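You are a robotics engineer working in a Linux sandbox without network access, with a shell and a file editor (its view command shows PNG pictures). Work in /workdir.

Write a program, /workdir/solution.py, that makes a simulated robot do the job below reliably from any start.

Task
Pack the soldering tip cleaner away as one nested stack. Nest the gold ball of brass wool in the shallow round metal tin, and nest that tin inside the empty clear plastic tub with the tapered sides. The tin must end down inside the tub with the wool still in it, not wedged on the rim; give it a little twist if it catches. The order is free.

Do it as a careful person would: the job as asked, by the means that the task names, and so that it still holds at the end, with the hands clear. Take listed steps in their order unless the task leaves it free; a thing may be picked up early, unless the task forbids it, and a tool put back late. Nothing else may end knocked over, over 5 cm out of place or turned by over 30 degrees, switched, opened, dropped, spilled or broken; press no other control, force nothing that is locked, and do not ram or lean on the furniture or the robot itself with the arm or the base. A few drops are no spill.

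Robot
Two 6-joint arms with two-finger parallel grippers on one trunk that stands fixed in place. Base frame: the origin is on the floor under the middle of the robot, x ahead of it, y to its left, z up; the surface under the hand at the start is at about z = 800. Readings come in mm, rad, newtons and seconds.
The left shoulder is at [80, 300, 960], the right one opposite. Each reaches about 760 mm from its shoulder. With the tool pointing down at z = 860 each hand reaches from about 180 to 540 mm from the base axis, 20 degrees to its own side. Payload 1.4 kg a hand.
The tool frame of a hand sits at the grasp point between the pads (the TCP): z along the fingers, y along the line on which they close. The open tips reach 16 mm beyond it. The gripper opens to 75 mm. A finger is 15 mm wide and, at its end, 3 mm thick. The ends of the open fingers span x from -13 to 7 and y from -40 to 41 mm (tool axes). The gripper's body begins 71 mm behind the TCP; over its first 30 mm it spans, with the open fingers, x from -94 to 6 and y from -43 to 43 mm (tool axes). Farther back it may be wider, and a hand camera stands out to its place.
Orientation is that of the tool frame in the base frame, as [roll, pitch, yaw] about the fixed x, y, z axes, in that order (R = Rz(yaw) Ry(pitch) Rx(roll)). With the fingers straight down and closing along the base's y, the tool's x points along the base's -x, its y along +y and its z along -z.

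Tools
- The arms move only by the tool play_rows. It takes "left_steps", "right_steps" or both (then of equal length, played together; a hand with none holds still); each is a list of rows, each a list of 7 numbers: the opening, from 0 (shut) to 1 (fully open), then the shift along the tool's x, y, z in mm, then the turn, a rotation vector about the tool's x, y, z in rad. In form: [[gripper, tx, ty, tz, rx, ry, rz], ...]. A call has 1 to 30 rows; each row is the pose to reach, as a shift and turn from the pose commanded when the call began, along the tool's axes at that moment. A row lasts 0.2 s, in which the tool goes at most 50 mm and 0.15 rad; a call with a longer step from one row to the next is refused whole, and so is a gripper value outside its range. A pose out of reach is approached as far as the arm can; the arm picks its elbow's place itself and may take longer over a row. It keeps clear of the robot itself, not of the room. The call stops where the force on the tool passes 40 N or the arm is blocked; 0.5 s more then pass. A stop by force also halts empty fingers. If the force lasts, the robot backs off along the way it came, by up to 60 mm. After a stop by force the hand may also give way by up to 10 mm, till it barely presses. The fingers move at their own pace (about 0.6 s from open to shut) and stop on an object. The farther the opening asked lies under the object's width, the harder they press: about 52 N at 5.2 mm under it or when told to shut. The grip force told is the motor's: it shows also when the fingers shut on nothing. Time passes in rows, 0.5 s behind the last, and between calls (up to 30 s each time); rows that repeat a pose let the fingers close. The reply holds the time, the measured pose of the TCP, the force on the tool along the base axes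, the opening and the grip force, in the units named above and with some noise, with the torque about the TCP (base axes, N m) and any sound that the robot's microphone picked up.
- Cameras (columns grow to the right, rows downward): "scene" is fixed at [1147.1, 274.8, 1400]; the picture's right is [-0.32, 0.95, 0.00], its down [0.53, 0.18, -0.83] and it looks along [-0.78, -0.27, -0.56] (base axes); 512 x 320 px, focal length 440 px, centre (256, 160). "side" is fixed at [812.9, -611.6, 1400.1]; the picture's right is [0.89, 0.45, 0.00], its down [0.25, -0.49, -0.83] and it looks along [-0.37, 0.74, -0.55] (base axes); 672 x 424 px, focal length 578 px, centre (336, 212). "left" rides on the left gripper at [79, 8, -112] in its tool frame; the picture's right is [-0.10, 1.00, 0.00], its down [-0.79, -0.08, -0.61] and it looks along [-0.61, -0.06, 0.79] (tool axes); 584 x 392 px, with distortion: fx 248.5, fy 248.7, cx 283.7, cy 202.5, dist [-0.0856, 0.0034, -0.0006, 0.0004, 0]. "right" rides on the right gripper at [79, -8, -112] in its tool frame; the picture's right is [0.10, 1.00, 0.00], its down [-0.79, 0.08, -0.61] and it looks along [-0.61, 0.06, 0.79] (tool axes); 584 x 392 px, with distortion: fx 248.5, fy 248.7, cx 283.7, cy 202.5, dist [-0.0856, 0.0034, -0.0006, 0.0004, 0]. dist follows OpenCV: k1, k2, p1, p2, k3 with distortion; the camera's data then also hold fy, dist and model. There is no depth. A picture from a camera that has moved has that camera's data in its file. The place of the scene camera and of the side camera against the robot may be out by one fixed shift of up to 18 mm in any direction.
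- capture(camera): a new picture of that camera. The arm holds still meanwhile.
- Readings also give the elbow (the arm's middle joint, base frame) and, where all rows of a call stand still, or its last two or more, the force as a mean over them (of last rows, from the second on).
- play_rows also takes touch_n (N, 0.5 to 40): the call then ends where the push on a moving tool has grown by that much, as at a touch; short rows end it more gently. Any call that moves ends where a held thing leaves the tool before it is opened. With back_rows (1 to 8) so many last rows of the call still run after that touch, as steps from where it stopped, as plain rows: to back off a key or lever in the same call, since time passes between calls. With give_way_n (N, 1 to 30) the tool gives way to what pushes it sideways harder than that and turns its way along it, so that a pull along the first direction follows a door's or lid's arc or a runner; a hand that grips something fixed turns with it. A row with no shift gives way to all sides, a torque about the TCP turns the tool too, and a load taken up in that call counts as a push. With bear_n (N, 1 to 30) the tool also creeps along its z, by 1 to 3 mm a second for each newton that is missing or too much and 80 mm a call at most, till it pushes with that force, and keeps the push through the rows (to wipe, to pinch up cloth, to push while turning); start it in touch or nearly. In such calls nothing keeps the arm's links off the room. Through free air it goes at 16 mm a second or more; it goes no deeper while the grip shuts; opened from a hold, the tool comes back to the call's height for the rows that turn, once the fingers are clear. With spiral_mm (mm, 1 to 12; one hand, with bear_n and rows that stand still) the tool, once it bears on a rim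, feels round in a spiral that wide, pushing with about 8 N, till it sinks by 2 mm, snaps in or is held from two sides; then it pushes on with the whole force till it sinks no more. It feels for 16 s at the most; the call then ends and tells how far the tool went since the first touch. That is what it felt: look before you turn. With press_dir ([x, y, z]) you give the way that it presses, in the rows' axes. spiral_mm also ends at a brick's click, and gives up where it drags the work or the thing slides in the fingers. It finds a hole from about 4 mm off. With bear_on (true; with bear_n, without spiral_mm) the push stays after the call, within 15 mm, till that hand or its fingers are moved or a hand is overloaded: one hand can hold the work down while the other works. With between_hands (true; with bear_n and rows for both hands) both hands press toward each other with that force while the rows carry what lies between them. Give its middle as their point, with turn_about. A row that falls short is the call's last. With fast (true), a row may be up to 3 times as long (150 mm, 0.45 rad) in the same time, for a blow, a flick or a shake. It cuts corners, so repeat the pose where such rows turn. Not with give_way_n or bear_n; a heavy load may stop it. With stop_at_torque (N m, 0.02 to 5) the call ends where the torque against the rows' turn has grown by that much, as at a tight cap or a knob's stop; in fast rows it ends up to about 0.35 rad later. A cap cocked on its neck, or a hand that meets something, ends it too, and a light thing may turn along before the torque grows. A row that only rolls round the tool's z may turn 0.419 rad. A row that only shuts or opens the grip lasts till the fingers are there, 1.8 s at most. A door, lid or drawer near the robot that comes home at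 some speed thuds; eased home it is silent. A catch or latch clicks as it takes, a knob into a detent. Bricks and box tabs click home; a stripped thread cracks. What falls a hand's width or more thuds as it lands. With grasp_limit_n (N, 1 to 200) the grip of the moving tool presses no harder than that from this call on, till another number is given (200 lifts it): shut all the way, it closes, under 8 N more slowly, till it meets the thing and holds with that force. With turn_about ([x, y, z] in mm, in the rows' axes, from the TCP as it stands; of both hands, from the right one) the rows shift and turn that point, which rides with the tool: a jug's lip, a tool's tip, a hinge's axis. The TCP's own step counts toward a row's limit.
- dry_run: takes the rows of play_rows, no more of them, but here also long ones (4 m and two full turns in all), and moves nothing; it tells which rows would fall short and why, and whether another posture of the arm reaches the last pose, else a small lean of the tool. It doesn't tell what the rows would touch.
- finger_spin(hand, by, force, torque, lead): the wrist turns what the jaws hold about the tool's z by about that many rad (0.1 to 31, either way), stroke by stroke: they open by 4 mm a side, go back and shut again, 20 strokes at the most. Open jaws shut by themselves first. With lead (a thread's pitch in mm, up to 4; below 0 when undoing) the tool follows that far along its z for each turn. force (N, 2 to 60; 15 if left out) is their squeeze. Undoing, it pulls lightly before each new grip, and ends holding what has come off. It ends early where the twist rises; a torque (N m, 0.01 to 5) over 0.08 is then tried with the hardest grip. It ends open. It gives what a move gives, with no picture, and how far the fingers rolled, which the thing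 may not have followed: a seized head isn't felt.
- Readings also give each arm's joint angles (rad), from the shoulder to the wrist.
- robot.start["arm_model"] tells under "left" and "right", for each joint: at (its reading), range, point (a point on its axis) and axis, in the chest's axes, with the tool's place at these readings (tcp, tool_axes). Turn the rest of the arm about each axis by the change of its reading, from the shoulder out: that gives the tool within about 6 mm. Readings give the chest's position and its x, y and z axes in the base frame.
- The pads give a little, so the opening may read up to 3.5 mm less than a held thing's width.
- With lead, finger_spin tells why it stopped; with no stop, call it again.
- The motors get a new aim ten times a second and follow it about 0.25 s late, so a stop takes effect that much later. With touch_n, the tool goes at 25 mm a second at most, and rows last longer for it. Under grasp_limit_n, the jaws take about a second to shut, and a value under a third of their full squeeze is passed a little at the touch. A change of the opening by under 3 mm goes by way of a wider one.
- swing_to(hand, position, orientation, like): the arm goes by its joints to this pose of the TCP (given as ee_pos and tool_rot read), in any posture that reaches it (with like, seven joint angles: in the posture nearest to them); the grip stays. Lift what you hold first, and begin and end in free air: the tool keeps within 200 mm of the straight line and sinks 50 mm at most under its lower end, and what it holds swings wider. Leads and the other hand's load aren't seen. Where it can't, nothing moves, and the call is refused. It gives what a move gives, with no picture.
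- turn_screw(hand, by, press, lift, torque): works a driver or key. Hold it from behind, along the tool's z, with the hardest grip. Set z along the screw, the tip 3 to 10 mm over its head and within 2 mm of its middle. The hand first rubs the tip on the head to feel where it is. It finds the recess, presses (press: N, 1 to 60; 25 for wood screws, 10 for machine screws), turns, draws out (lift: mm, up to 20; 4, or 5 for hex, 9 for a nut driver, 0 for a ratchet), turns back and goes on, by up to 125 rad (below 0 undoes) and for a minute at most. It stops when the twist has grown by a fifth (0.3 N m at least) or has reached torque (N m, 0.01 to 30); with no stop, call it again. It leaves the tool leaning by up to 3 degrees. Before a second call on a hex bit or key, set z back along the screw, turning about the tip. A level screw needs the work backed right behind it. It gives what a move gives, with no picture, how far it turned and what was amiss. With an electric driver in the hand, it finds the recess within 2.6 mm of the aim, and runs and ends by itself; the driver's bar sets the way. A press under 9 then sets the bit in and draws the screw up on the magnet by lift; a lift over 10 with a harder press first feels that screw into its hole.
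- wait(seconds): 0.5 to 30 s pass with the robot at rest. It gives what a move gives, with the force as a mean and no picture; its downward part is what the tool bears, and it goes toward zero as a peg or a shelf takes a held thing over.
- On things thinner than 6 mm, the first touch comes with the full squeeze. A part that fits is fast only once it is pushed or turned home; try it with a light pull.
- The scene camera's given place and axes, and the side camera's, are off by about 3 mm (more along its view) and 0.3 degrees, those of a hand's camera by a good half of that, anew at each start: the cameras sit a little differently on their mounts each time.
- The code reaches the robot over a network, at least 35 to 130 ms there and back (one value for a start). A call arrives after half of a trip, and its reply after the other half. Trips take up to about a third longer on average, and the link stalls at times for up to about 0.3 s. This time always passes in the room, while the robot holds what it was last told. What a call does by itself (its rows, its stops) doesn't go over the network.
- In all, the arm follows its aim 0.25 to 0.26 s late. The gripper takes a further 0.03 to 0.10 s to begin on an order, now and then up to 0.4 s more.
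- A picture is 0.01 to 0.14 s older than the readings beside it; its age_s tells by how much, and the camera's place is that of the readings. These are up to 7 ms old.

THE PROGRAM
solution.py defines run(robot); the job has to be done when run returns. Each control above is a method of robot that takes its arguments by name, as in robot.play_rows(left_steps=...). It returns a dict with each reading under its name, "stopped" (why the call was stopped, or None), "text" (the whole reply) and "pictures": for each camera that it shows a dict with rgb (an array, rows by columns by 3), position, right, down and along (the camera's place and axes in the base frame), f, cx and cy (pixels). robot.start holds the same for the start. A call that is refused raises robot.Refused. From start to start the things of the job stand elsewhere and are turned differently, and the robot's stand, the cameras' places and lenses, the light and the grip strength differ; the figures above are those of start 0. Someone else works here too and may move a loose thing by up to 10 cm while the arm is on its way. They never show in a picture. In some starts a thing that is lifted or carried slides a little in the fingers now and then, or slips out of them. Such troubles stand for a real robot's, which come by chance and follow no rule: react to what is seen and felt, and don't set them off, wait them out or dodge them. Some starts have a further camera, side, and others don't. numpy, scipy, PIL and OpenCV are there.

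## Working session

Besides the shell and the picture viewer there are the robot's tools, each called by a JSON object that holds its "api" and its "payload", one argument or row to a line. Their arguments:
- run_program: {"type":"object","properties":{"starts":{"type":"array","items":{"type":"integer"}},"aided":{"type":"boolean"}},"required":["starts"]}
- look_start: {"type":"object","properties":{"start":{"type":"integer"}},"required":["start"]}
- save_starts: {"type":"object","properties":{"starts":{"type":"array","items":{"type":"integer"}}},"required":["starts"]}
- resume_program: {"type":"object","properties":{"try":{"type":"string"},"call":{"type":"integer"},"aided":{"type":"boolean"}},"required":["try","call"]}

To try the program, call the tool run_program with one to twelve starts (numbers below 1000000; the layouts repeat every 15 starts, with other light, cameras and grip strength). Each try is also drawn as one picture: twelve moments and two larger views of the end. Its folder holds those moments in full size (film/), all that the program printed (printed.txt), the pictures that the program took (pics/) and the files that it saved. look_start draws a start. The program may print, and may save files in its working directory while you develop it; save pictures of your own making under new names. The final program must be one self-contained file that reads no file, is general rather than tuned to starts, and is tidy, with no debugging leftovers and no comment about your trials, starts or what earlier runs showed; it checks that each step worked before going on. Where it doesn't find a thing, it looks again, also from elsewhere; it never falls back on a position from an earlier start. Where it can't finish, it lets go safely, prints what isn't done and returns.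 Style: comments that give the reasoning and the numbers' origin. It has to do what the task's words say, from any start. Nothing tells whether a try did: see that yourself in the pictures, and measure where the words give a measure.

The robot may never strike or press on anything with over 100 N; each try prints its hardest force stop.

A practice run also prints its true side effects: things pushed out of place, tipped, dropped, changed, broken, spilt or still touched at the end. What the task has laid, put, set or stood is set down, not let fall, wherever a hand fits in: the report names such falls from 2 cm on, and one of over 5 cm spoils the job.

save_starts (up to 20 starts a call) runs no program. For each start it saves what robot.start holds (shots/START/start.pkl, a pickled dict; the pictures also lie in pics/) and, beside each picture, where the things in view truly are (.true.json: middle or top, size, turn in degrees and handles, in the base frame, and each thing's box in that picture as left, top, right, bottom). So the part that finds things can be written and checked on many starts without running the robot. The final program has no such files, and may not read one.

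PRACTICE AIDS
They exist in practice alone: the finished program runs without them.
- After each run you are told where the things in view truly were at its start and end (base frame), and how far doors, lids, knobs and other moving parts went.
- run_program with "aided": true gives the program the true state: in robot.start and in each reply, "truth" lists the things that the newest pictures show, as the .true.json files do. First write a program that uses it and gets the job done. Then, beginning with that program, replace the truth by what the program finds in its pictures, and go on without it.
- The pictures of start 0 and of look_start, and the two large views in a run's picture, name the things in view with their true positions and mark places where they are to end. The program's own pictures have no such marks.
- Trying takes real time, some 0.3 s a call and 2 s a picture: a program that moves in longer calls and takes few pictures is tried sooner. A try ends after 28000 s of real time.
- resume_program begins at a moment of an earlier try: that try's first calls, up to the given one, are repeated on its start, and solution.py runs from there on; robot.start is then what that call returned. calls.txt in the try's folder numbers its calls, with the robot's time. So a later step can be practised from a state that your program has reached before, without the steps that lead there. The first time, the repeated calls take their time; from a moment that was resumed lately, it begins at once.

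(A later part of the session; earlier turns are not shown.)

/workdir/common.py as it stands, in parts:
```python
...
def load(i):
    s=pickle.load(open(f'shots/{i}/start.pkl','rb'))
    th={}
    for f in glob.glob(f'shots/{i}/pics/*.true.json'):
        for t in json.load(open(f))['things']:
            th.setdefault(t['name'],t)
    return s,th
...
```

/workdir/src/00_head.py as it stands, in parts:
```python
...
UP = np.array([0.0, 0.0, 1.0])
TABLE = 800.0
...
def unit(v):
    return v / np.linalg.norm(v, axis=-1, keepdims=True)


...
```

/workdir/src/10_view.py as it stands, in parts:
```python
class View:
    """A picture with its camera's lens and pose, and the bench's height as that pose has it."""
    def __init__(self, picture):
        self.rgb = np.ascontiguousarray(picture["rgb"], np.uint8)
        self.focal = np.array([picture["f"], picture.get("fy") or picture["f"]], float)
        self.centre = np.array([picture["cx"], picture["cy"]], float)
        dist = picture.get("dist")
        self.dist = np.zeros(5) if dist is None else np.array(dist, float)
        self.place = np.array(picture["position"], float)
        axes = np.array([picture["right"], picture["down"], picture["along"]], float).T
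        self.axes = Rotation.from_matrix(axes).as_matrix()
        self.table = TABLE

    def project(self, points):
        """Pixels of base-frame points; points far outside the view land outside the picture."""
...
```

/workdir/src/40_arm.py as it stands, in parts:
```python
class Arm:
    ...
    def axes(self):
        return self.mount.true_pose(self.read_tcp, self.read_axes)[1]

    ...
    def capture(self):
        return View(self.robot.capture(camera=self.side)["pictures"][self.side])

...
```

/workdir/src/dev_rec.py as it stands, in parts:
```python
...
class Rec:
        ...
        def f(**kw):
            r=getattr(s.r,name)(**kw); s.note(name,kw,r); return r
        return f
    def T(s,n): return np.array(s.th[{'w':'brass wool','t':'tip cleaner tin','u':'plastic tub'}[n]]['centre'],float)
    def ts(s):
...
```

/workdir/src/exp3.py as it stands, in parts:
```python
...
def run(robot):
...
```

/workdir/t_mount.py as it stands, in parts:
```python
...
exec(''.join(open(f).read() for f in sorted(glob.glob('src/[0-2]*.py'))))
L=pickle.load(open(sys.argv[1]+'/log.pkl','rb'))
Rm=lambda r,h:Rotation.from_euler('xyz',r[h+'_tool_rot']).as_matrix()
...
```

View /workdir/v/a.png

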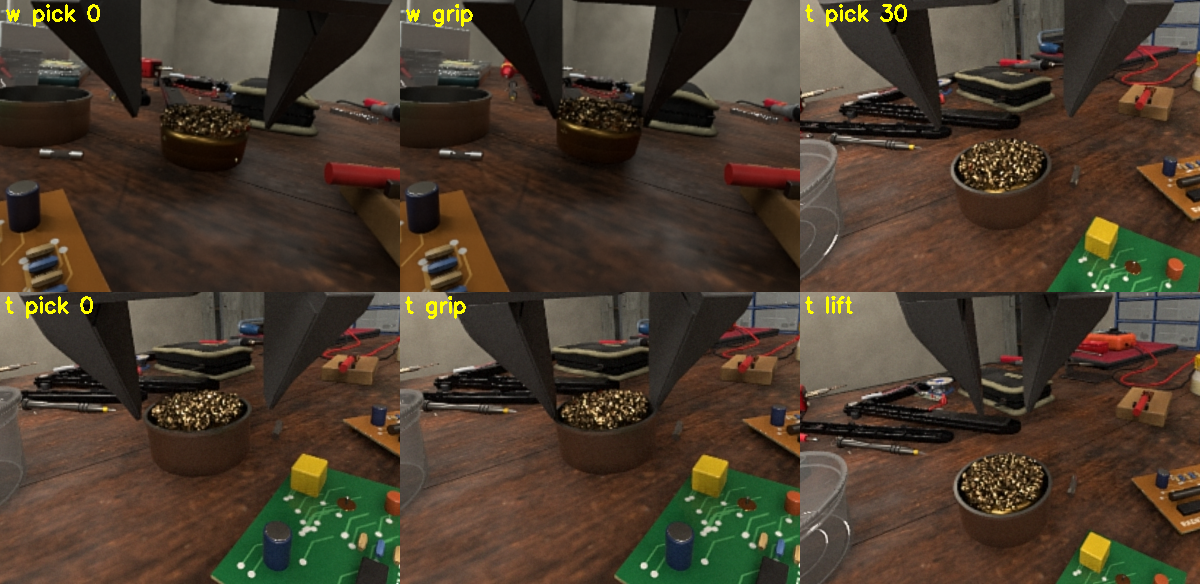

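```bash
cd /workdir && cat > dat.py <<'EOF'
import pickle,sys,glob,numpy as np,time,os
np.set_printoptions(linewidth=200,suppress=True,precision=1)
exec(''.join(open(f).read() for f in sorted(glob.glob('/workdir/src/[0-9]*.py'))))
FULL={'w':'brass wool','t':'tip cleaner tin','u':'plastic tub'}
def views(run,tags=None):
    L=pickle.load(open(run+'/log.pkl','rb')); out=[]
    for i,e in enumerate(L):
        if e['name']=='capture' and 'view' in e and (tags is None or e['tag'] in tags):
            h=e['kw']['camera']; v=View(e['reply']['pictures'][h]); v.place,v.axes=e['view']['place'],e['view']['axes']
            v.tag,v.tcp,v.tool,v.side,v.width,v.i,v.run=e['tag'],e['tcp'],e['tool'],h,e['width'],i,run
            v.T={k:np.array(e['truth'][n]['centre'],float) for k,n in FULL.items() if n in e['truth']}
            v.tilt={k:e['truth'][n]['tilt'] for k,n in FULL.items() if n in e['truth']}
            out.append(v)
    return out
def crop(v,P,r,size=400,curves=(),gamma=0.7,pts=()):
    c=v.project(P); d=(P-v.place)@v.axes[:,2]; h=r*v.focal[0]/d; s=size/(2*h)
    M=np.array([[-s,0,size/2+s*c[0]],[0,-s,size/2+s*c[1]]])
    im=cv2.warpAffine((255*(v.rgb[:,:,::-1]/255.)**gamma).astype(np.uint8),M,(size,size),flags=cv2.INTER_CUBIC)
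    for cu,col in curves:
        for u in v.project(cu)@M[:,:2].T+M[:,2]:
            if np.abs(u).max()<5000: cv2.circle(im,(int(round(u[0])),int(round(u[1]))),1,col,-1)
    for cu,col in pts:
        for u in cu@M[:,:2].T+M[:,2]:
            if np.abs(u).max()<5000: cv2.circle(im,(int(round(u[0])),int(round(u[1]))),1,col,-1)
    cv2.putText(im,v.run.split('_')[-1][5:]+' '+v.tag,(3,14),0,0.5,(0,255,255),1)
    return im
def tile(ims,cols,out='/workdir/v/a.png'):
    ims=list(ims)
    while len(ims)%cols: ims.append(np.zeros_like(ims[0]))
    cv2.imwrite(out,np.vstack([np.hstack(ims[j:j+cols]) for j in range(0,len(ims),cols)]))
EOF
python3 - <<'EOF'
from dat import *
ims=[]
for s in (1,3,5):
    V=views(f'runs/010_start{s}')
    for tag,k in (('w pick 60','w'),('w pick 30','w'),('w pick 0','w'),('w carry 0','t')):
        v=[v for v in V if v.tag==tag][-1]; ims.append(crop(v,v.T[k],45,380))
tile(ims,4)
EOF
```

```text
(no output)
```

View /workdir/v/a.png

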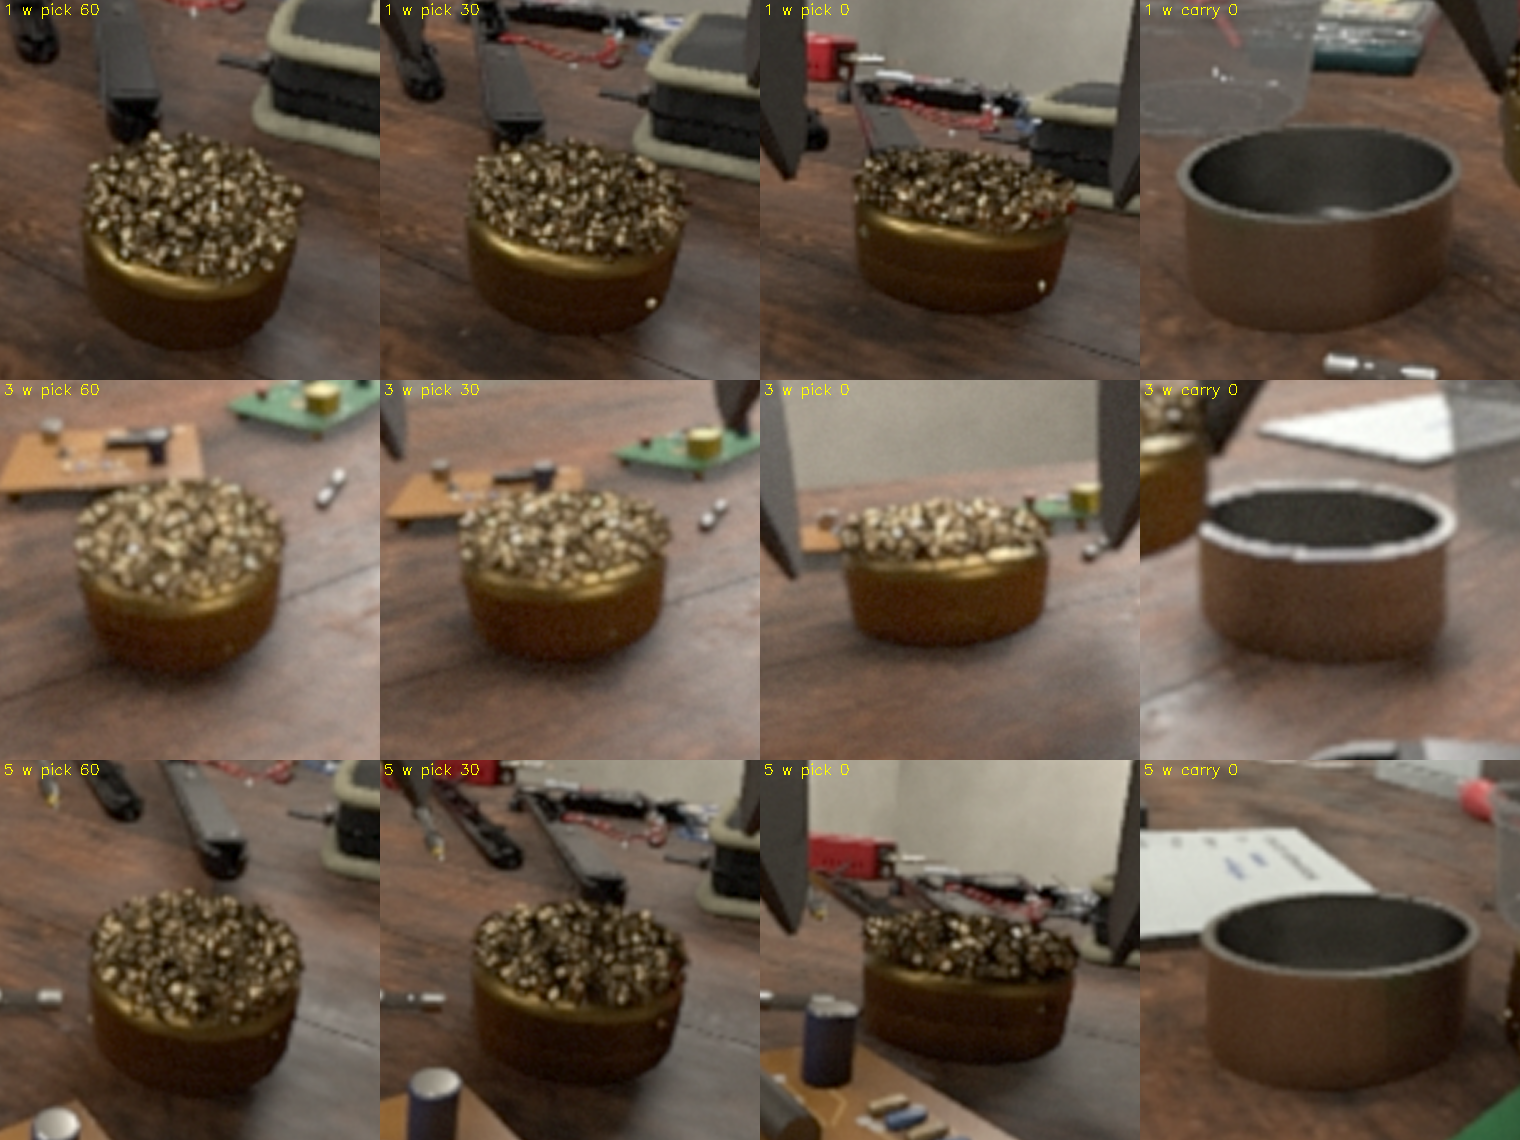

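```bash
cd /workdir && python3 - <<'EOF'
from dat import *
V=views('runs/010_start5')
ims=[]
for v in V:
    if v.tag in('w grip','w lift','w carry 0'):
        ims.append(cv2.resize(cv2.rotate((255*(v.rgb[:,:,::-1]/255.)**.7).astype(np.uint8),cv2.ROTATE_180)[100:392,92:492],None,fx=1.3,fy=1.3)); print(v.tag,v.tcp,v.T)
tile(ims,3)
L=pickle.load(open('runs/010_start5/log.pkl','rb'))
for e in L[36:44]:
    print(e['name'],e['tag'],e['reply'].get('right_ee_pos'),e['reply'].get('right_gripper_width'),e['reply'].get('time'),len(e['kw'].get('right_steps',[])),e['reply'].get('sound'))
print(L[40]['reply']['text'][-300:])
EOF
```

```text
w grip [656.8 -49.7 829. ] {'w': array([662., -43., 813.]), 't': array([572., 135., 812.]), 'u': array([692., 173., 824.])}
w lift [655.4 -49.5 861.2] {'w': array([661., -43., 845.]), 't': array([572., 135., 812.]), 'u': array([692., 173., 824.])}
w carry 0 [598.2  66.3 864.3] {'w': array([622.,  95., 813.]), 't': array([572., 135., 812.]), 'u': array([692., 173., 824.])}
play_rows w pick 0 [652.5, -47.0, 838.7] 49.0 48.0 3 None
capture w grip None None None 0 None
play_rows w grip [651.2, -46.7, 870.7] 49.0 49.8 5 None
capture w lift None None None 0 None
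play_rows w lift [602.0, 52.0, 876.6] 25.8 52.6 12 None
play_rows w lift [592.7, 66.5, 876.3] 0.0 53.9 3 None
play_rows w lift [590.7, 70.6, 876.5] 0.0 55.1 3 None
play_rows w lift [591.3, 70.8, 873.9] 0.0 56.4 3 None
elbow: [264.9, -173.0, 1105.1]
right joints allow a turn about the tool's z of: [2.094, -2.094]
chest position: [-0.2, -0.0, 959.9]
chest axes: [[1.0, 0.0, 0.0], [0.0, 1.0, 0.0], [0.0, 0.0, 1.0]]
stopped in row 11 (right hand): the held thing left the tool; the commanded pose is now the measured one
```

View /workdir/v/a.png

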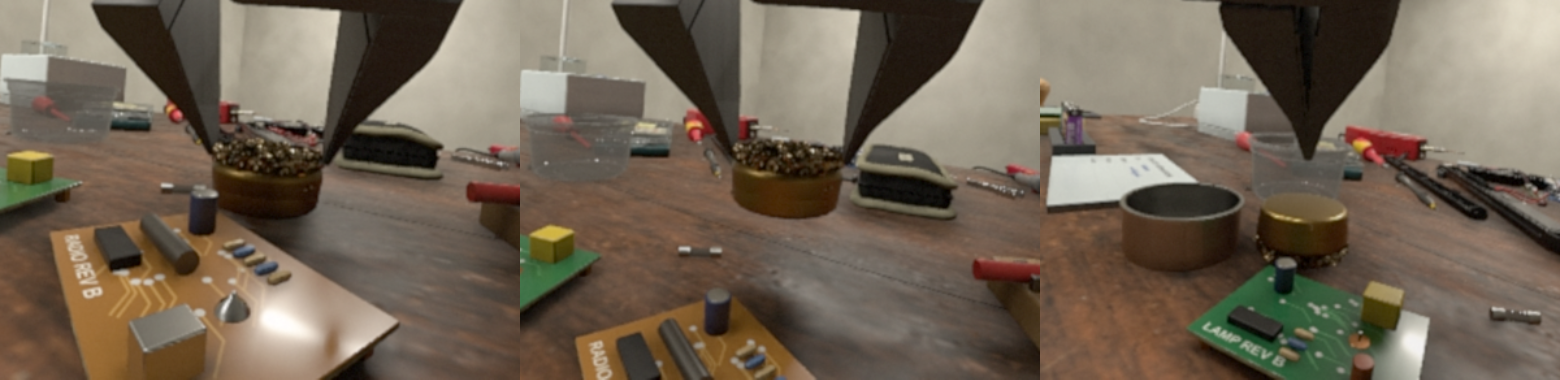

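```bash
cd /workdir && python3 - <<'EOF'
from dat import *
ims=[]
for s in (1,3):
    V=views(f'runs/010_start{s}')
    for tag,k,r in (('w carry 1','t',45),('t pick 60','t',45),('t pick 0','t',45),('t carry 0','u',60)):
        v=[v for v in V if v.tag==tag][-1]; ims.append(crop(v,v.T[k],r,380))
for s,tag in ((1,'t far'),(3,'t far'),(5,'w far'),(3,'t pick 60')):
    v=[v for v in views(f'runs/010_start{s}') if v.tag==tag][-1]; ims.append(crop(v,v.T['u'],70,380))
tile(ims,4)
EOF
```

```text
(no output)
```

View /workdir/v/a.png

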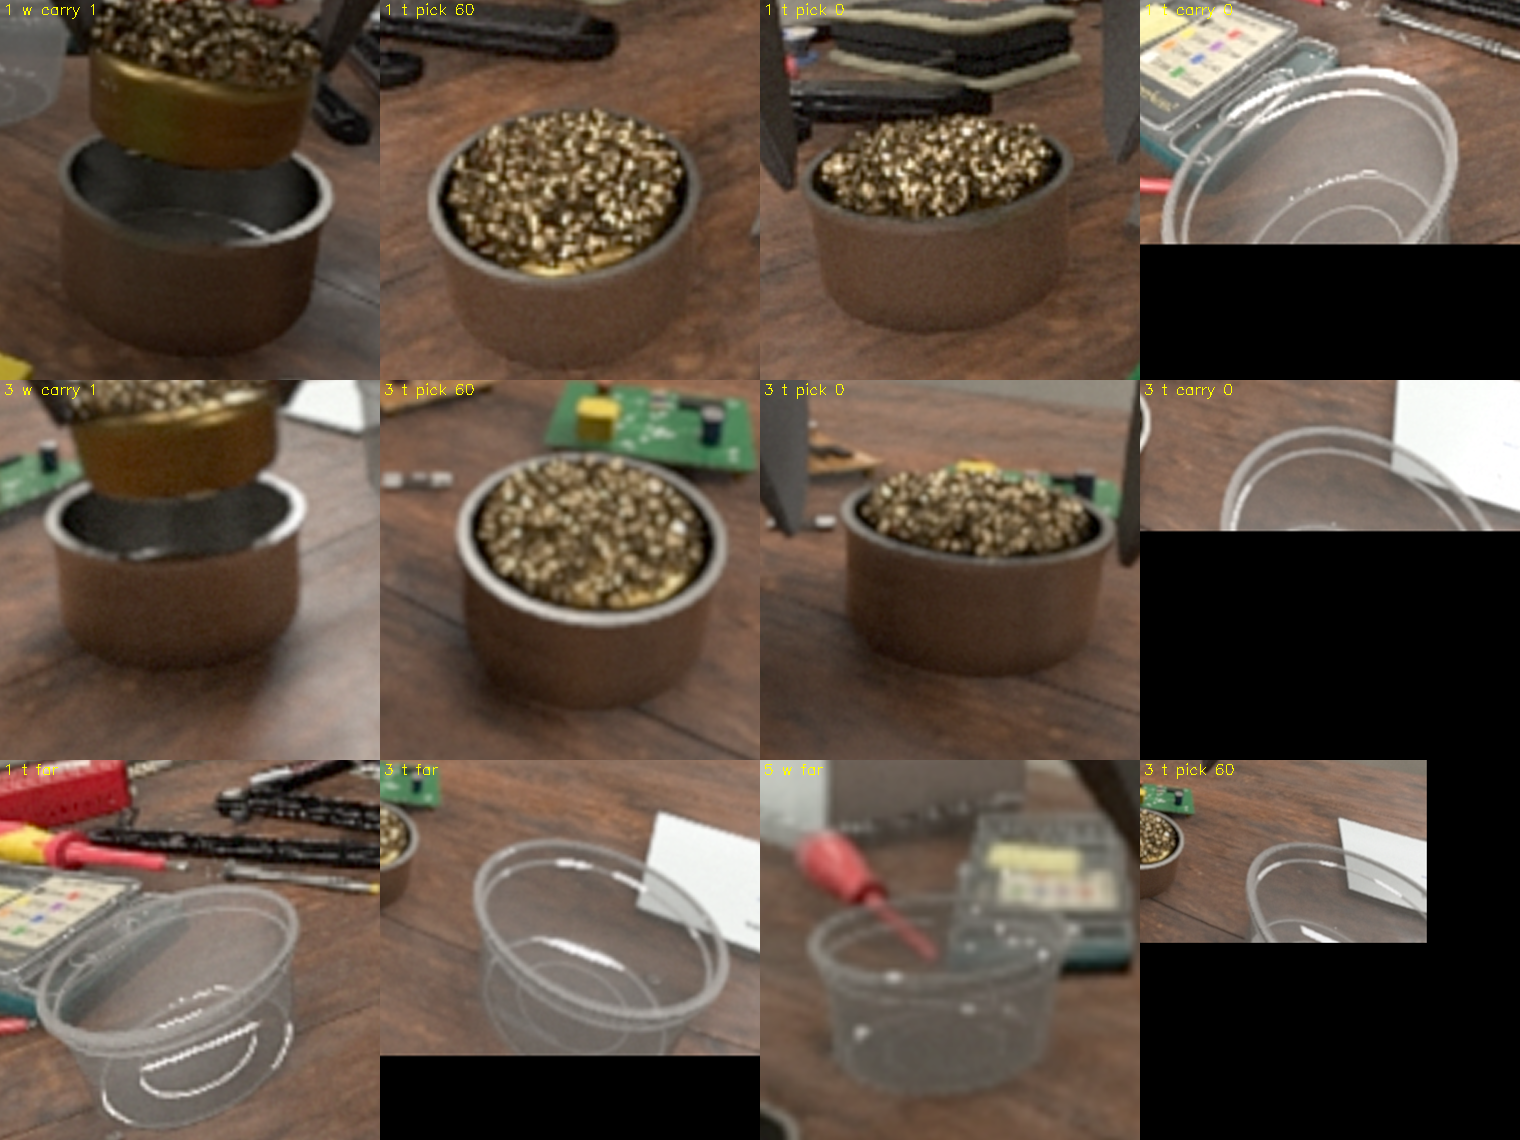

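```bash
cd /workdir && cat > src/30_fit.py <<'EOF'


class Shape:
    """A round thing as the edges that it shows.

    An edge is (part, radius, height, contrast): `part` is a whole "ring", its "near" arc or the
    two side "walls" (radius and height then run from foot to top). `contrast` is the change of
    (brightness, warmth) expected on going outward, or None where the background decides it.
    """

    def __init__(self, name, radius, height, edges):
        self.name, self.radius, self.height, self.edges = name, radius, height, edges


def outline(view, shape, feet, axes, dense):
    """Edge points (poses, pieces, points, 3), their outward directions, and each piece's edge."""
    to_camera = view.place - feet
    near = unit(to_camera - axes * np.sum(to_camera * axes, -1, keepdims=True))
    basis = np.stack([near, np.cross(axes, near), np.broadcast_to(axes, near.shape)], 1)
    gap, rise = np.median(np.sum(to_camera * near, -1)), np.median(np.sum(to_camera * axes, -1))
    points, ways, index = [], [], []
    for number, (part, radius, height, _) in enumerate(shape.edges):
        if part == "walls":
            slope = (radius[1] - radius[0]) / (height[1] - height[0])
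            limb = np.arccos(np.clip((radius[0] + slope * (rise - height[0])) / gap, -1, 1))
            pieces = max(1, round((height[1] - height[0]) / 9))
            share = np.tile((np.arange(pieces * dense) + 0.5) / (pieces * dense), 2)
            angle = np.repeat([limb, -limb], pieces * dense)
            r, h = np.interp(share, (0, 1), radius), np.interp(share, (0, 1), height)
            way = np.c_[slope * np.cos(angle), slope * np.sin(angle), np.ones_like(angle)] * np.sign(angle)[:, None]
        else:
            span, pieces = (np.pi, 16) if part == "ring" else (np.arccos(min(1, radius / gap)) - 0.1, 7)
            angle = span * ((np.arange(pieces * dense) + 0.5) / (pieces * dense) * 2 - 1)
            r, h = radius, np.full(len(angle), height)
            way = np.c_[-np.sin(angle), np.cos(angle), 0 * angle]
        points.append(np.c_[r * np.cos(angle), r * np.sin(angle), h])
        ways.append(way)
        index += [number] * (len(angle) // dense)
    points, ways = (np.concatenate(a) @ basis for a in (points, ways))
    form = (len(feet), -1, dense, 3)
    return (points + feet[:, None]).reshape(form), ways.reshape(form), np.array(index)


def sample(image, pixels):
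    flat = pixels.astype(np.float32).reshape(pixels.shape[0], -1, 2)
    return cv2.remap(image, flat, None, cv2.INTER_LINEAR).reshape(pixels.shape[:-1] + (-1,))


def slopes(view, blur):
    """The picture's gradients in (brightness, warmth, greenness), relative to the local light."""
    if blur not in view.cache:
        mix = np.array([[1 / 3, 1 / 3, 1 / 3], [0.8, 0.0, -0.8], [-0.6, 1.2, -0.6]], np.float32)
        image = cv2.GaussianBlur(view.rgb.astype(np.float32) @ mix.T, (0, 0), blur)
        light = cv2.GaussianBlur(image[..., 0], (0, 0), 12)[..., None] + 10
        view.cache[blur] = [cv2.Sobel(image, -1, *d, ksize=1) * (0.5 + blur / 2) / light * view.free[..., None]
                            for d in ((1, 0), (0, 1))]
    return view.cache[blur]


def evidence(view, shape, feet, axes, blur, dense):
    """How well each piece of outline is borne out: (poses, pieces), and the pieces' edges."""
    points, ways, index = outline(view, shape, feet, axes, dense)
    pixels = view.project(points)
    way = unit(view.project(points + ways) - pixels + 1e-9)
    by_x, by_y = (sample(image, pixels) for image in slopes(view, blur))
    step = np.mean(by_y * way[..., :1] - by_x * way[..., 1:], 2)
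    size = np.linalg.norm(step, axis=-1)
    for number, edge in enumerate(shape.edges):
        if edge[3] is not None:
            size[:, index == number] = np.maximum(0, step[:, index == number, :2] @ edge[3])
    return np.sqrt(size + 0.01) - 0.1, index


def grid(*spans):
    return np.stack(np.meshgrid(*spans, indexing="ij"), -1).reshape(-1, len(spans))


def fit(view, shape, foot, axis=UP, reach=12.0, lean=0.03):
    """Best pose near a guess: foot (middle of the underside), axis and mean evidence."""
    sight = unit(foot + axis * shape.height / 2 - view.place)
    side = unit(np.cross(sight, axis))
    ahead = np.cross(axis, side)
    pixel = np.linalg.norm(foot - view.place) / view.focal[0]
    deep = pixel * np.linalg.norm(foot - view.place) / shape.radius
    shifts = np.array([side * pixel, np.cross(side, sight) * pixel, sight * deep])
    leans = np.array([side, ahead]) * pixel / shape.radius

    def poses(x):
        axes = unit(axis + x[:, 3:] @ leans)
        return foot + x[:, :3] @ shifts + (axis - axes) * shape.height / 2, axes

    def best(x, blur, dense):
        worth = evidence(view, shape, *poses(x), blur, dense)[0].mean(1)
        cost = np.sum((x[:, 3:] @ leans / lean) ** 2, 1) + np.sum((x[:, :3] @ shifts / reach) ** 2, 1)
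        k = np.argmax(worth - 0.004 * cost)
        return x[k], worth[k]

    def steps(limit, step):
        return np.arange(-np.ceil(limit / step), np.ceil(limit / step) + 0.5) * step

    across = steps(reach / pixel, 1.5)
    x, _ = best(grid(across, across, steps(reach / deep, 1.2), [0], [0]), 1.2, 3)
    x, _ = best(x + grid(*[steps(1.5, 0.5)] * 3, [0], [0]), 0.7, 5)
    for step in (0.8, 0.5, 0.3, 0.3, 0.15, 0.08, 0.04):
        x, worth = best(x + grid(*[[-step, 0, step]] * 5), 0.7, 6)
    feet, axes = poses(x[None])
    return feet[0], axes[0], worth


DARKER, LIGHTER, WARMER = np.array([-1.0, 0.0]), np.array([1.0, 0.0]), np.array([-0.3, 0.95])
BLUER = np.array([0.85, -0.55])
WOOL = Shape("wool", 25.0, 26.0, [("near", 24.5, 0.5, BLUER), ("walls", (25.0, 25.0), (2.0, 16.0), BLUER)])
TIN = Shape("tin", 30.0, 25.0, [("ring", 30.0, 24.7, None), ("ring", 27.6, 25.0, LIGHTER),
                                ("near", 28.6, 0.3, None), ("walls", (29.0, 29.0), (2.0, 22.0), None)])
TUB = Shape("tub", 43.0, 47.0, [("ring", 43.0, 46.0, None), ("ring", 39.5, 47.0, None),
                                ("near", 34.0, 0.5, None), ("walls", (34.5, 38.0), (2.0, 38.0), None)])
EOF
python3 - <<'EOF'
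s=open('src/10_view.py').read()
s=s.replace("        self.table = TABLE\n","        self.free = np.ones(self.rgb.shape[:2], np.float32)\n        self.cache = {}\n")
open('src/10_view.py','w').write(s)
EOF
cat >> dat.py <<'EOF'
SH={'w':WOOL,'t':TIN,'u':TUB}
def foot(v,k): return v.T[k]+{'w':-13,'t':-12.4,'u':-23.6}[k]*UP
def show(v,k,f,a,r=None,size=380):
    sh=SH[k]; p,w,i=outline(v,sh,f[None],a[None],3)
    return crop(v,f+a*sh.height/2,r or sh.radius*1.45,size,[(p.reshape(-1,3),(0,255,0))])
EOF
python3 - <<'EOF'
from dat import *
ims=[]
for s in (1,3,5):
    V=views(f'runs/010_start{s}')
    for tag,k in (('w pick 30','w'),('w pick 0','w'),('w carry 0','t'),('w far','u')):
        v=[v for v in V if v.tag==tag][-1]; t=time.time(); f,a,w=fit(v,SH[k],foot(v,k)); print(s,tag,k,f-foot(v,k),np.degrees(a[:2]),'%.2f %.2fs'%(w,time.time()-t)); ims.append(show(v,k,f,a))
tile(ims,4)
EOF
```

```text
1 w pick 30 w [-1.4 -2.1 -6.1] [-0.1 -1. ] 0.35 0.13s
1 w pick 0 w [ 1.4 -2.5 -6.1] [ 0.3 -1.5] 0.39 0.15s
1 w carry 0 t [-6.5 -6.9 -2.6] [3.5 0.3] 0.51 0.33s
1 w far u [-17.7 -16.8  -1.7] [ 1.5 -1.3] 0.31 0.20s
3 w pick 30 w [ 8.7 -2.2 -1.4] [-0.5  0.7] 0.34 0.13s
3 w pick 0 w [ 9.2 -3.2 -0.4] [-0.8  0.7] 0.39 0.14s
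3 w carry 0 t [ 4.5 -1.6 -0.7] [ 0.4 -1.5] 0.60 0.27s
3 w far u [ 4.9  5.1 -7.4] [-1.2  0.4] 0.29 0.18s
5 w pick 30 w [ 1.2 -1.8 -5.7] [-0.8 -0.9] 0.36 0.13s
5 w pick 0 w [ 4.3 -2.9 -5.8] [-0.5 -0.2] 0.42 0.13s
5 w carry 0 t [-1.3 -9.  -4. ] [2.8 0.7] 0.58 0.23s
5 w far u [20.2  7.8  1.2] [1.3 0.4] 0.30 0.17s
```

View /workdir/v/a.png

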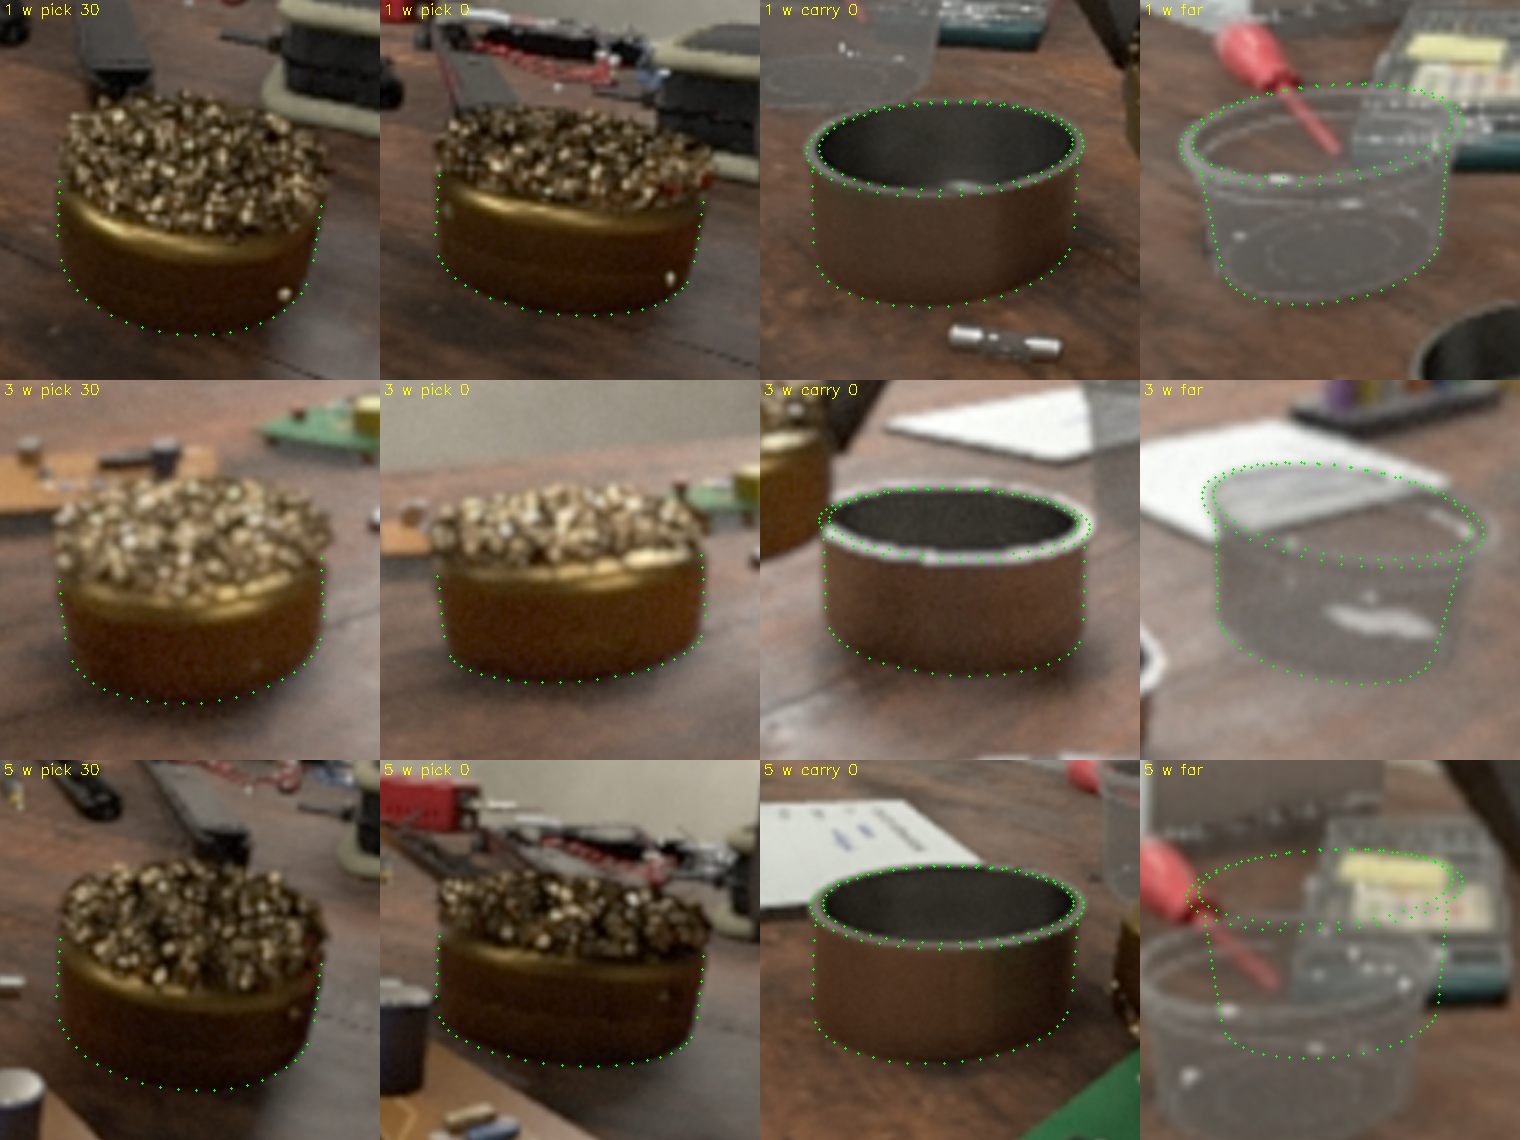

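```bash
cd /workdir && python3 - <<'EOF'
import pickle,json
L=pickle.load(open('runs/010_start1/log.pkl','rb'))
for e in L:
    if e['tag']=='w pick 30' and e['name']=='capture':
        for n in ('brass wool','tip cleaner tin','plastic tub'): print(e['truth'][n])
        print({k:v for k,v in e['reply']['pictures']['right'].items() if k!='rgb'})
EOF
ls runs/010_start1/pics | head; cat runs/010_start1/pics/$(ls runs/010_start1/pics | grep json | sed -n 5p) | head -c 900
```

```text
{'name': 'brass wool', 'centre': [650.0, -60.0, 813.0], 'size': [52.0, 52.0, 26.0], 'yaw': -90.0, 'tilt': 0, 'foot_top_z': [800.0, 826.0]}
{'name': 'tip cleaner tin', 'centre': [612.0, 38.0, 812.0], 'size': [60.0, 60.0, 25.0], 'yaw': 103.0, 'tilt': 0, 'foot_top_z': [800.0, 825.0]}
{'name': 'plastic tub', 'centre': [642.0, 173.0, 824.0], 'size': [86.0, 86.0, 47.0], 'yaw': -137.0, 'tilt': 0, 'foot_top_z': [800.0, 847.0]}
{'position': array([ 521.4, -115. ,  889.6]), 'right': array([-0.4206,  0.9044, -0.0724]), 'down': array([0.116 , 0.1327, 0.9844]), 'along': array([ 0.8998,  0.4057, -0.1607]), 'f': 248.5, 'cx': 283.7, 'cy': 202.5, 'fy': 248.7, 'dist': array([-0.0856,  0.0034, -0.0006,  0.0004,  0.    ]), 'model': 'radial', 'age_s': 0.048}
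000_left.json
000_left.png
000_right.json
000_right.png
000_scene.json
000_scene.png
000_side.json
000_side.png
002_left.json
002_left.png
{"position": [303.1, 275.0, 1051.4], "right": [0.3727, 0.9265, 0.0521], "down": [0.3495, -0.1922, 0.917], "along": [0.8596, -0.3236, -0.3955], "f": 248.5, "cx": 283.7, "cy": 202.5, "fy": 248.7, "dist": [-0.0856, 0.0034, -0.0006, 0.0004, 0], "model": "radial", "age_s": 0.034}
```

```bash
cd /workdir && cat > src/30_fit.py <<'EOF'


class Shape:
    """A round thing as the edges that it shows.

    An edge is (part, radius, height, bulge, contrast). `part` is a whole "ring", its "near" arc
    or the two side "walls" (radius and height then run from foot to top). The outline of a
    rounded edge lies `bulge` outside its middle line from wherever it is seen. `contrast` is the
    change of (brightness, warmth) on going outward, or None where the background decides it.
    """

    def __init__(self, name, radius, height, edges):
        self.name, self.radius, self.height, self.edges = name, radius, height, edges


def outline(view, shape, feet, axes, dense):
    """Edge pixels (poses, pieces, points, 2), their outward normals, and each piece's edge."""
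    to_camera = view.place - feet
    near = unit(to_camera - axes * np.sum(to_camera * axes, -1, keepdims=True))
    basis = np.stack([near, np.cross(axes, near), np.broadcast_to(axes, near.shape)], 1)
    gap, rise = np.median(np.sum(to_camera * near, -1)), np.median(np.sum(to_camera * axes, -1))
    points, ways, index = [], [], []
    for number, (part, radius, height, _, _) in enumerate(shape.edges):
        if part == "walls":
            slope = (radius[1] - radius[0]) / (height[1] - height[0])
            limb = np.arccos(np.clip((radius[0] + slope * (rise - height[0])) / gap, -1, 1))
            pieces = max(1, round((height[1] - height[0]) / 7))
            share = np.tile((np.arange(pieces * dense) + 0.5) / (pieces * dense), 2)
            angle = np.repeat([limb, -limb], pieces * dense)
            r, h = np.interp(share, (0, 1), radius), np.interp(share, (0, 1), height)
            way = np.c_[slope * np.cos(angle), slope * np.sin(angle), np.ones_like(angle)] * np.sign(angle)[:, None]
        else:
            span, pieces = (np.pi, 16) if part == "ring" else (np.arccos(min(0.9, radius / gap)) - 0.1, 7)
            angle = span * ((np.arange(pieces * dense) + 0.5) / (pieces * dense) * 2 - 1)
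            r, h = radius, np.full(len(angle), height)
            way = np.c_[-np.sin(angle), np.cos(angle), 0 * angle]
        points.append(np.c_[r * np.cos(angle), r * np.sin(angle), h])
        ways.append(way)
        index += [number] * (len(angle) // dense)
    points, ways = ((np.concatenate(a) @ basis).reshape(len(feet), -1, dense, 3) for a in (points, ways))
    points += feet[:, None, None]
    outward = unit(np.cross(points - view.place, ways))
    points += outward * np.array([edge[3] for edge in shape.edges])[index, None, None]
    pixels = view.project(points)
    way = unit(view.project(points + ways) - pixels + 1e-9)
    return pixels, np.stack([-way[..., 1], way[..., 0]], -1), np.array(index)


def sample(image, pixels):
    flat = pixels.astype(np.float32).reshape(pixels.shape[0], -1, 2)
    return cv2.remap(image, flat, None, cv2.INTER_LINEAR).reshape(pixels.shape[:-1] + (-1,))


def slopes(view, blur):
    """The picture's gradients in (brightness, warmth, greenness), relative to the local light."""
    if blur not in view.cache:
        mix = np.array([[1 / 3, 1 / 3, 1 / 3], [0.8, 0.0, -0.8], [-0.6, 1.2, -0.6]], np.float32)
        image = cv2.GaussianBlur(view.rgb.astype(np.float32) @ mix.T, (0, 0), blur)
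        light = cv2.GaussianBlur(image[..., 0], (0, 0), 12)[..., None] + 10
        view.cache[blur] = [cv2.Sobel(image, -1, *d, ksize=1) * (0.5 + blur / 2) / light for d in ((1, 0), (0, 1))]
    return view.cache[blur]


def evidence(view, shape, feet, axes, blur, dense):
    """How well each piece of outline is borne out, and whether it is in sight: (poses, pieces)."""
    pixels, normals, index = outline(view, shape, feet, axes, dense)
    by_x, by_y = (sample(image, pixels) for image in slopes(view, blur))
    step = np.mean(by_x * normals[..., :1] + by_y * normals[..., 1:], 2)
    size = np.linalg.norm(step, axis=-1)
    for number, edge in enumerate(shape.edges):
        if edge[4] is not None:
            size[:, index == number] = np.maximum(0, step[:, index == number, :2] @ edge[4])
    return np.sqrt(size + 0.01) - 0.1, sample(view.free, pixels)[..., 0].min(2) > 0.9


def grid(*spans):
    return np.stack(np.meshgrid(*spans, indexing="ij"), -1).reshape(-1, len(spans))


def fit(view, shape, foot, axis=UP, reach=12.0, lean=0.03):
    """Best pose near a guess: foot (middle of the underside), axis and mean evidence."""
    sight = unit(foot + axis * shape.height / 2 - view.place)
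    side = unit(np.cross(sight, axis))
    ahead = np.cross(axis, side)
    pixel = np.linalg.norm(foot - view.place) / view.focal[0]
    deep = pixel * np.linalg.norm(foot - view.place) / shape.radius
    shifts = np.array([side * pixel, np.cross(side, sight) * pixel, sight * deep])
    leans = np.array([side, ahead]) * pixel / shape.radius

    def poses(x):
        axes = unit(axis + x[:, 3:] @ leans)
        return foot + x[:, :3] @ shifts + (axis - axes) * shape.height / 2, axes

    def best(x, blur, dense, wide=False):
        worth, seen = evidence(view, shape, *poses(x), blur, dense)
        if wide:
            worth = np.where(seen, worth, 0.15).mean(1)
        else:
            seen = seen[len(x) // 2]
            worth = worth @ seen / max(seen.sum(), len(seen) / 3)
        cost = np.sum((x[:, 3:] @ leans / lean) ** 2, 1) + np.sum((x[:, :3] @ shifts / reach) ** 2, 1) / 2
        k = np.argmax(worth - 0.004 * cost)
        return x[k], worth[k]

    def steps(limit, step):
        return np.arange(-np.ceil(limit / step), np.ceil(limit / step) + 0.5) * step

    across = steps(reach / pixel, 1.5)
    x, _ = best(grid(across, across, steps(reach / deep, 1.2), [0], [0]), 1.2, 3, True)
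    x, _ = best(x + grid(*[steps(1.5, 0.5)] * 3, [0], [0]), 0.7, 5)
    for step in (0.8, 0.5, 0.3, 0.3, 0.15, 0.08, 0.04):
        x, worth = best(x + grid(*[[-step, 0, step]] * 5), 0.7, 6)
    feet, axes = poses(x[None])
    return feet[0], axes[0], worth


LIGHTER, BLUER = np.array([1.0, 0.0]), np.array([0.85, -0.55])
WOOL = Shape("wool", 25.0, 26.0, [("near", 23.0, 2.0, 2.0, BLUER), ("walls", (25.0, 25.0), (3.0, 16.0), 0.0, BLUER)])
TIN = Shape("tin", 30.0, 25.0, [("ring", 28.8, 23.8, 1.2, None), ("ring", 28.8, 23.8, -1.2, LIGHTER),
                                ("near", 27.0, 2.0, 2.0, None), ("walls", (29.0, 29.0), (3.0, 22.0), 0.0, None)])
TUB = Shape("tub", 43.0, 47.0, [("ring", 41.5, 45.5, 1.5, -BLUER), ("ring", 41.5, 45.5, -1.5, BLUER),
                                ("near", 32.0, 2.0, 2.0, -BLUER), ("walls", (34.5, 38.0), (3.0, 38.0), 0.0, -BLUER)])
EOF
python3 - <<'EOF'
s=open('src/10_view.py').read()
s+='''
    def hide(self, corners):
        """Marks what lies behind a convex body, with 2 pixels to spare."""
        hull = cv2.convexHull(np.round(self.project(corners)).astype(np.int32))
        cv2.fillConvexPoly(self.free, hull, 0)
        cv2.polylines(self.free, [hull], True, 0, 4)

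    def hide_fingers(self, tcp, axes, width):
        profile = [(16, -4, 3), (0, -20, 5.5), (-12, -32, 7.5), (-25, -45, 12.5), (-50, -70, 24)]
        for sign in (-1, 1):
            for pair in zip(profile, profile[1:]):
                self.hide([tcp + axes @ [x, sign * (width / 2 + out), z]
                           for z, front, thick in pair for x, out in ((7, 0), (7, thick), (front, 0), (front, thick))])
        self.hide(tcp + grid([7, -90], [-70, 70], [-50, -70]) @ axes.T)

    def hide_thing(self, shape, foot, axis):
        side = unit(np.cross(axis, [1.0, 0.0, 0.0]))
        angle = np.linspace(0, 2 * np.pi, 32)[:, None]
        ring = foot + (shape.radius + 1) * (np.cos(angle) * side + np.sin(angle) * np.cross(axis, side))
        self.hide(np.r_[ring, ring + axis * shape.height])
'''
open('src/10_view.py','w').write(s)
s=open('dat.py').read()
s=s.replace("return crop(v,f+a*sh.height/2,r or sh.radius*1.45,size,[(p.reshape(-1,3),(0,255,0))])","p=p.reshape(-1,2); ok=sample(v.free,p[None])[0,:,0]>.9\n    return crop(v,f+a*sh.height/2,r or sh.radius*1.45,size,pts=[(p[ok],(0,255,0)),(p[~ok],(0,0,255))])")
s=s.replace("            out.append(v)","            v.hide_fingers(v.tcp,v.tool,v.width); out.append(v)")
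open('dat.py','w').write(s)
EOF
python3 - <<'EOF'
from dat import *
ims=[]
for s in (1,3):
    V=views(f'runs/010_start{s}')
    for tag in('w pick 30','t grip','w carry 1'):
        v=[v for v in V if v.tag==tag][-1]; im=(255*(v.rgb[:,:,::-1]/255.)**.6).astype(np.uint8).copy()
        c,_=cv2.findContours((v.free<.5).astype(np.uint8),cv2.RETR_LIST,cv2.CHAIN_APPROX_NONE); cv2.drawContours(im,c,-1,(0,255,0),1); ims.append(cv2.rotate(im,cv2.ROTATE_180))
tile(ims,3)
EOF
```

```text
(no output)
```

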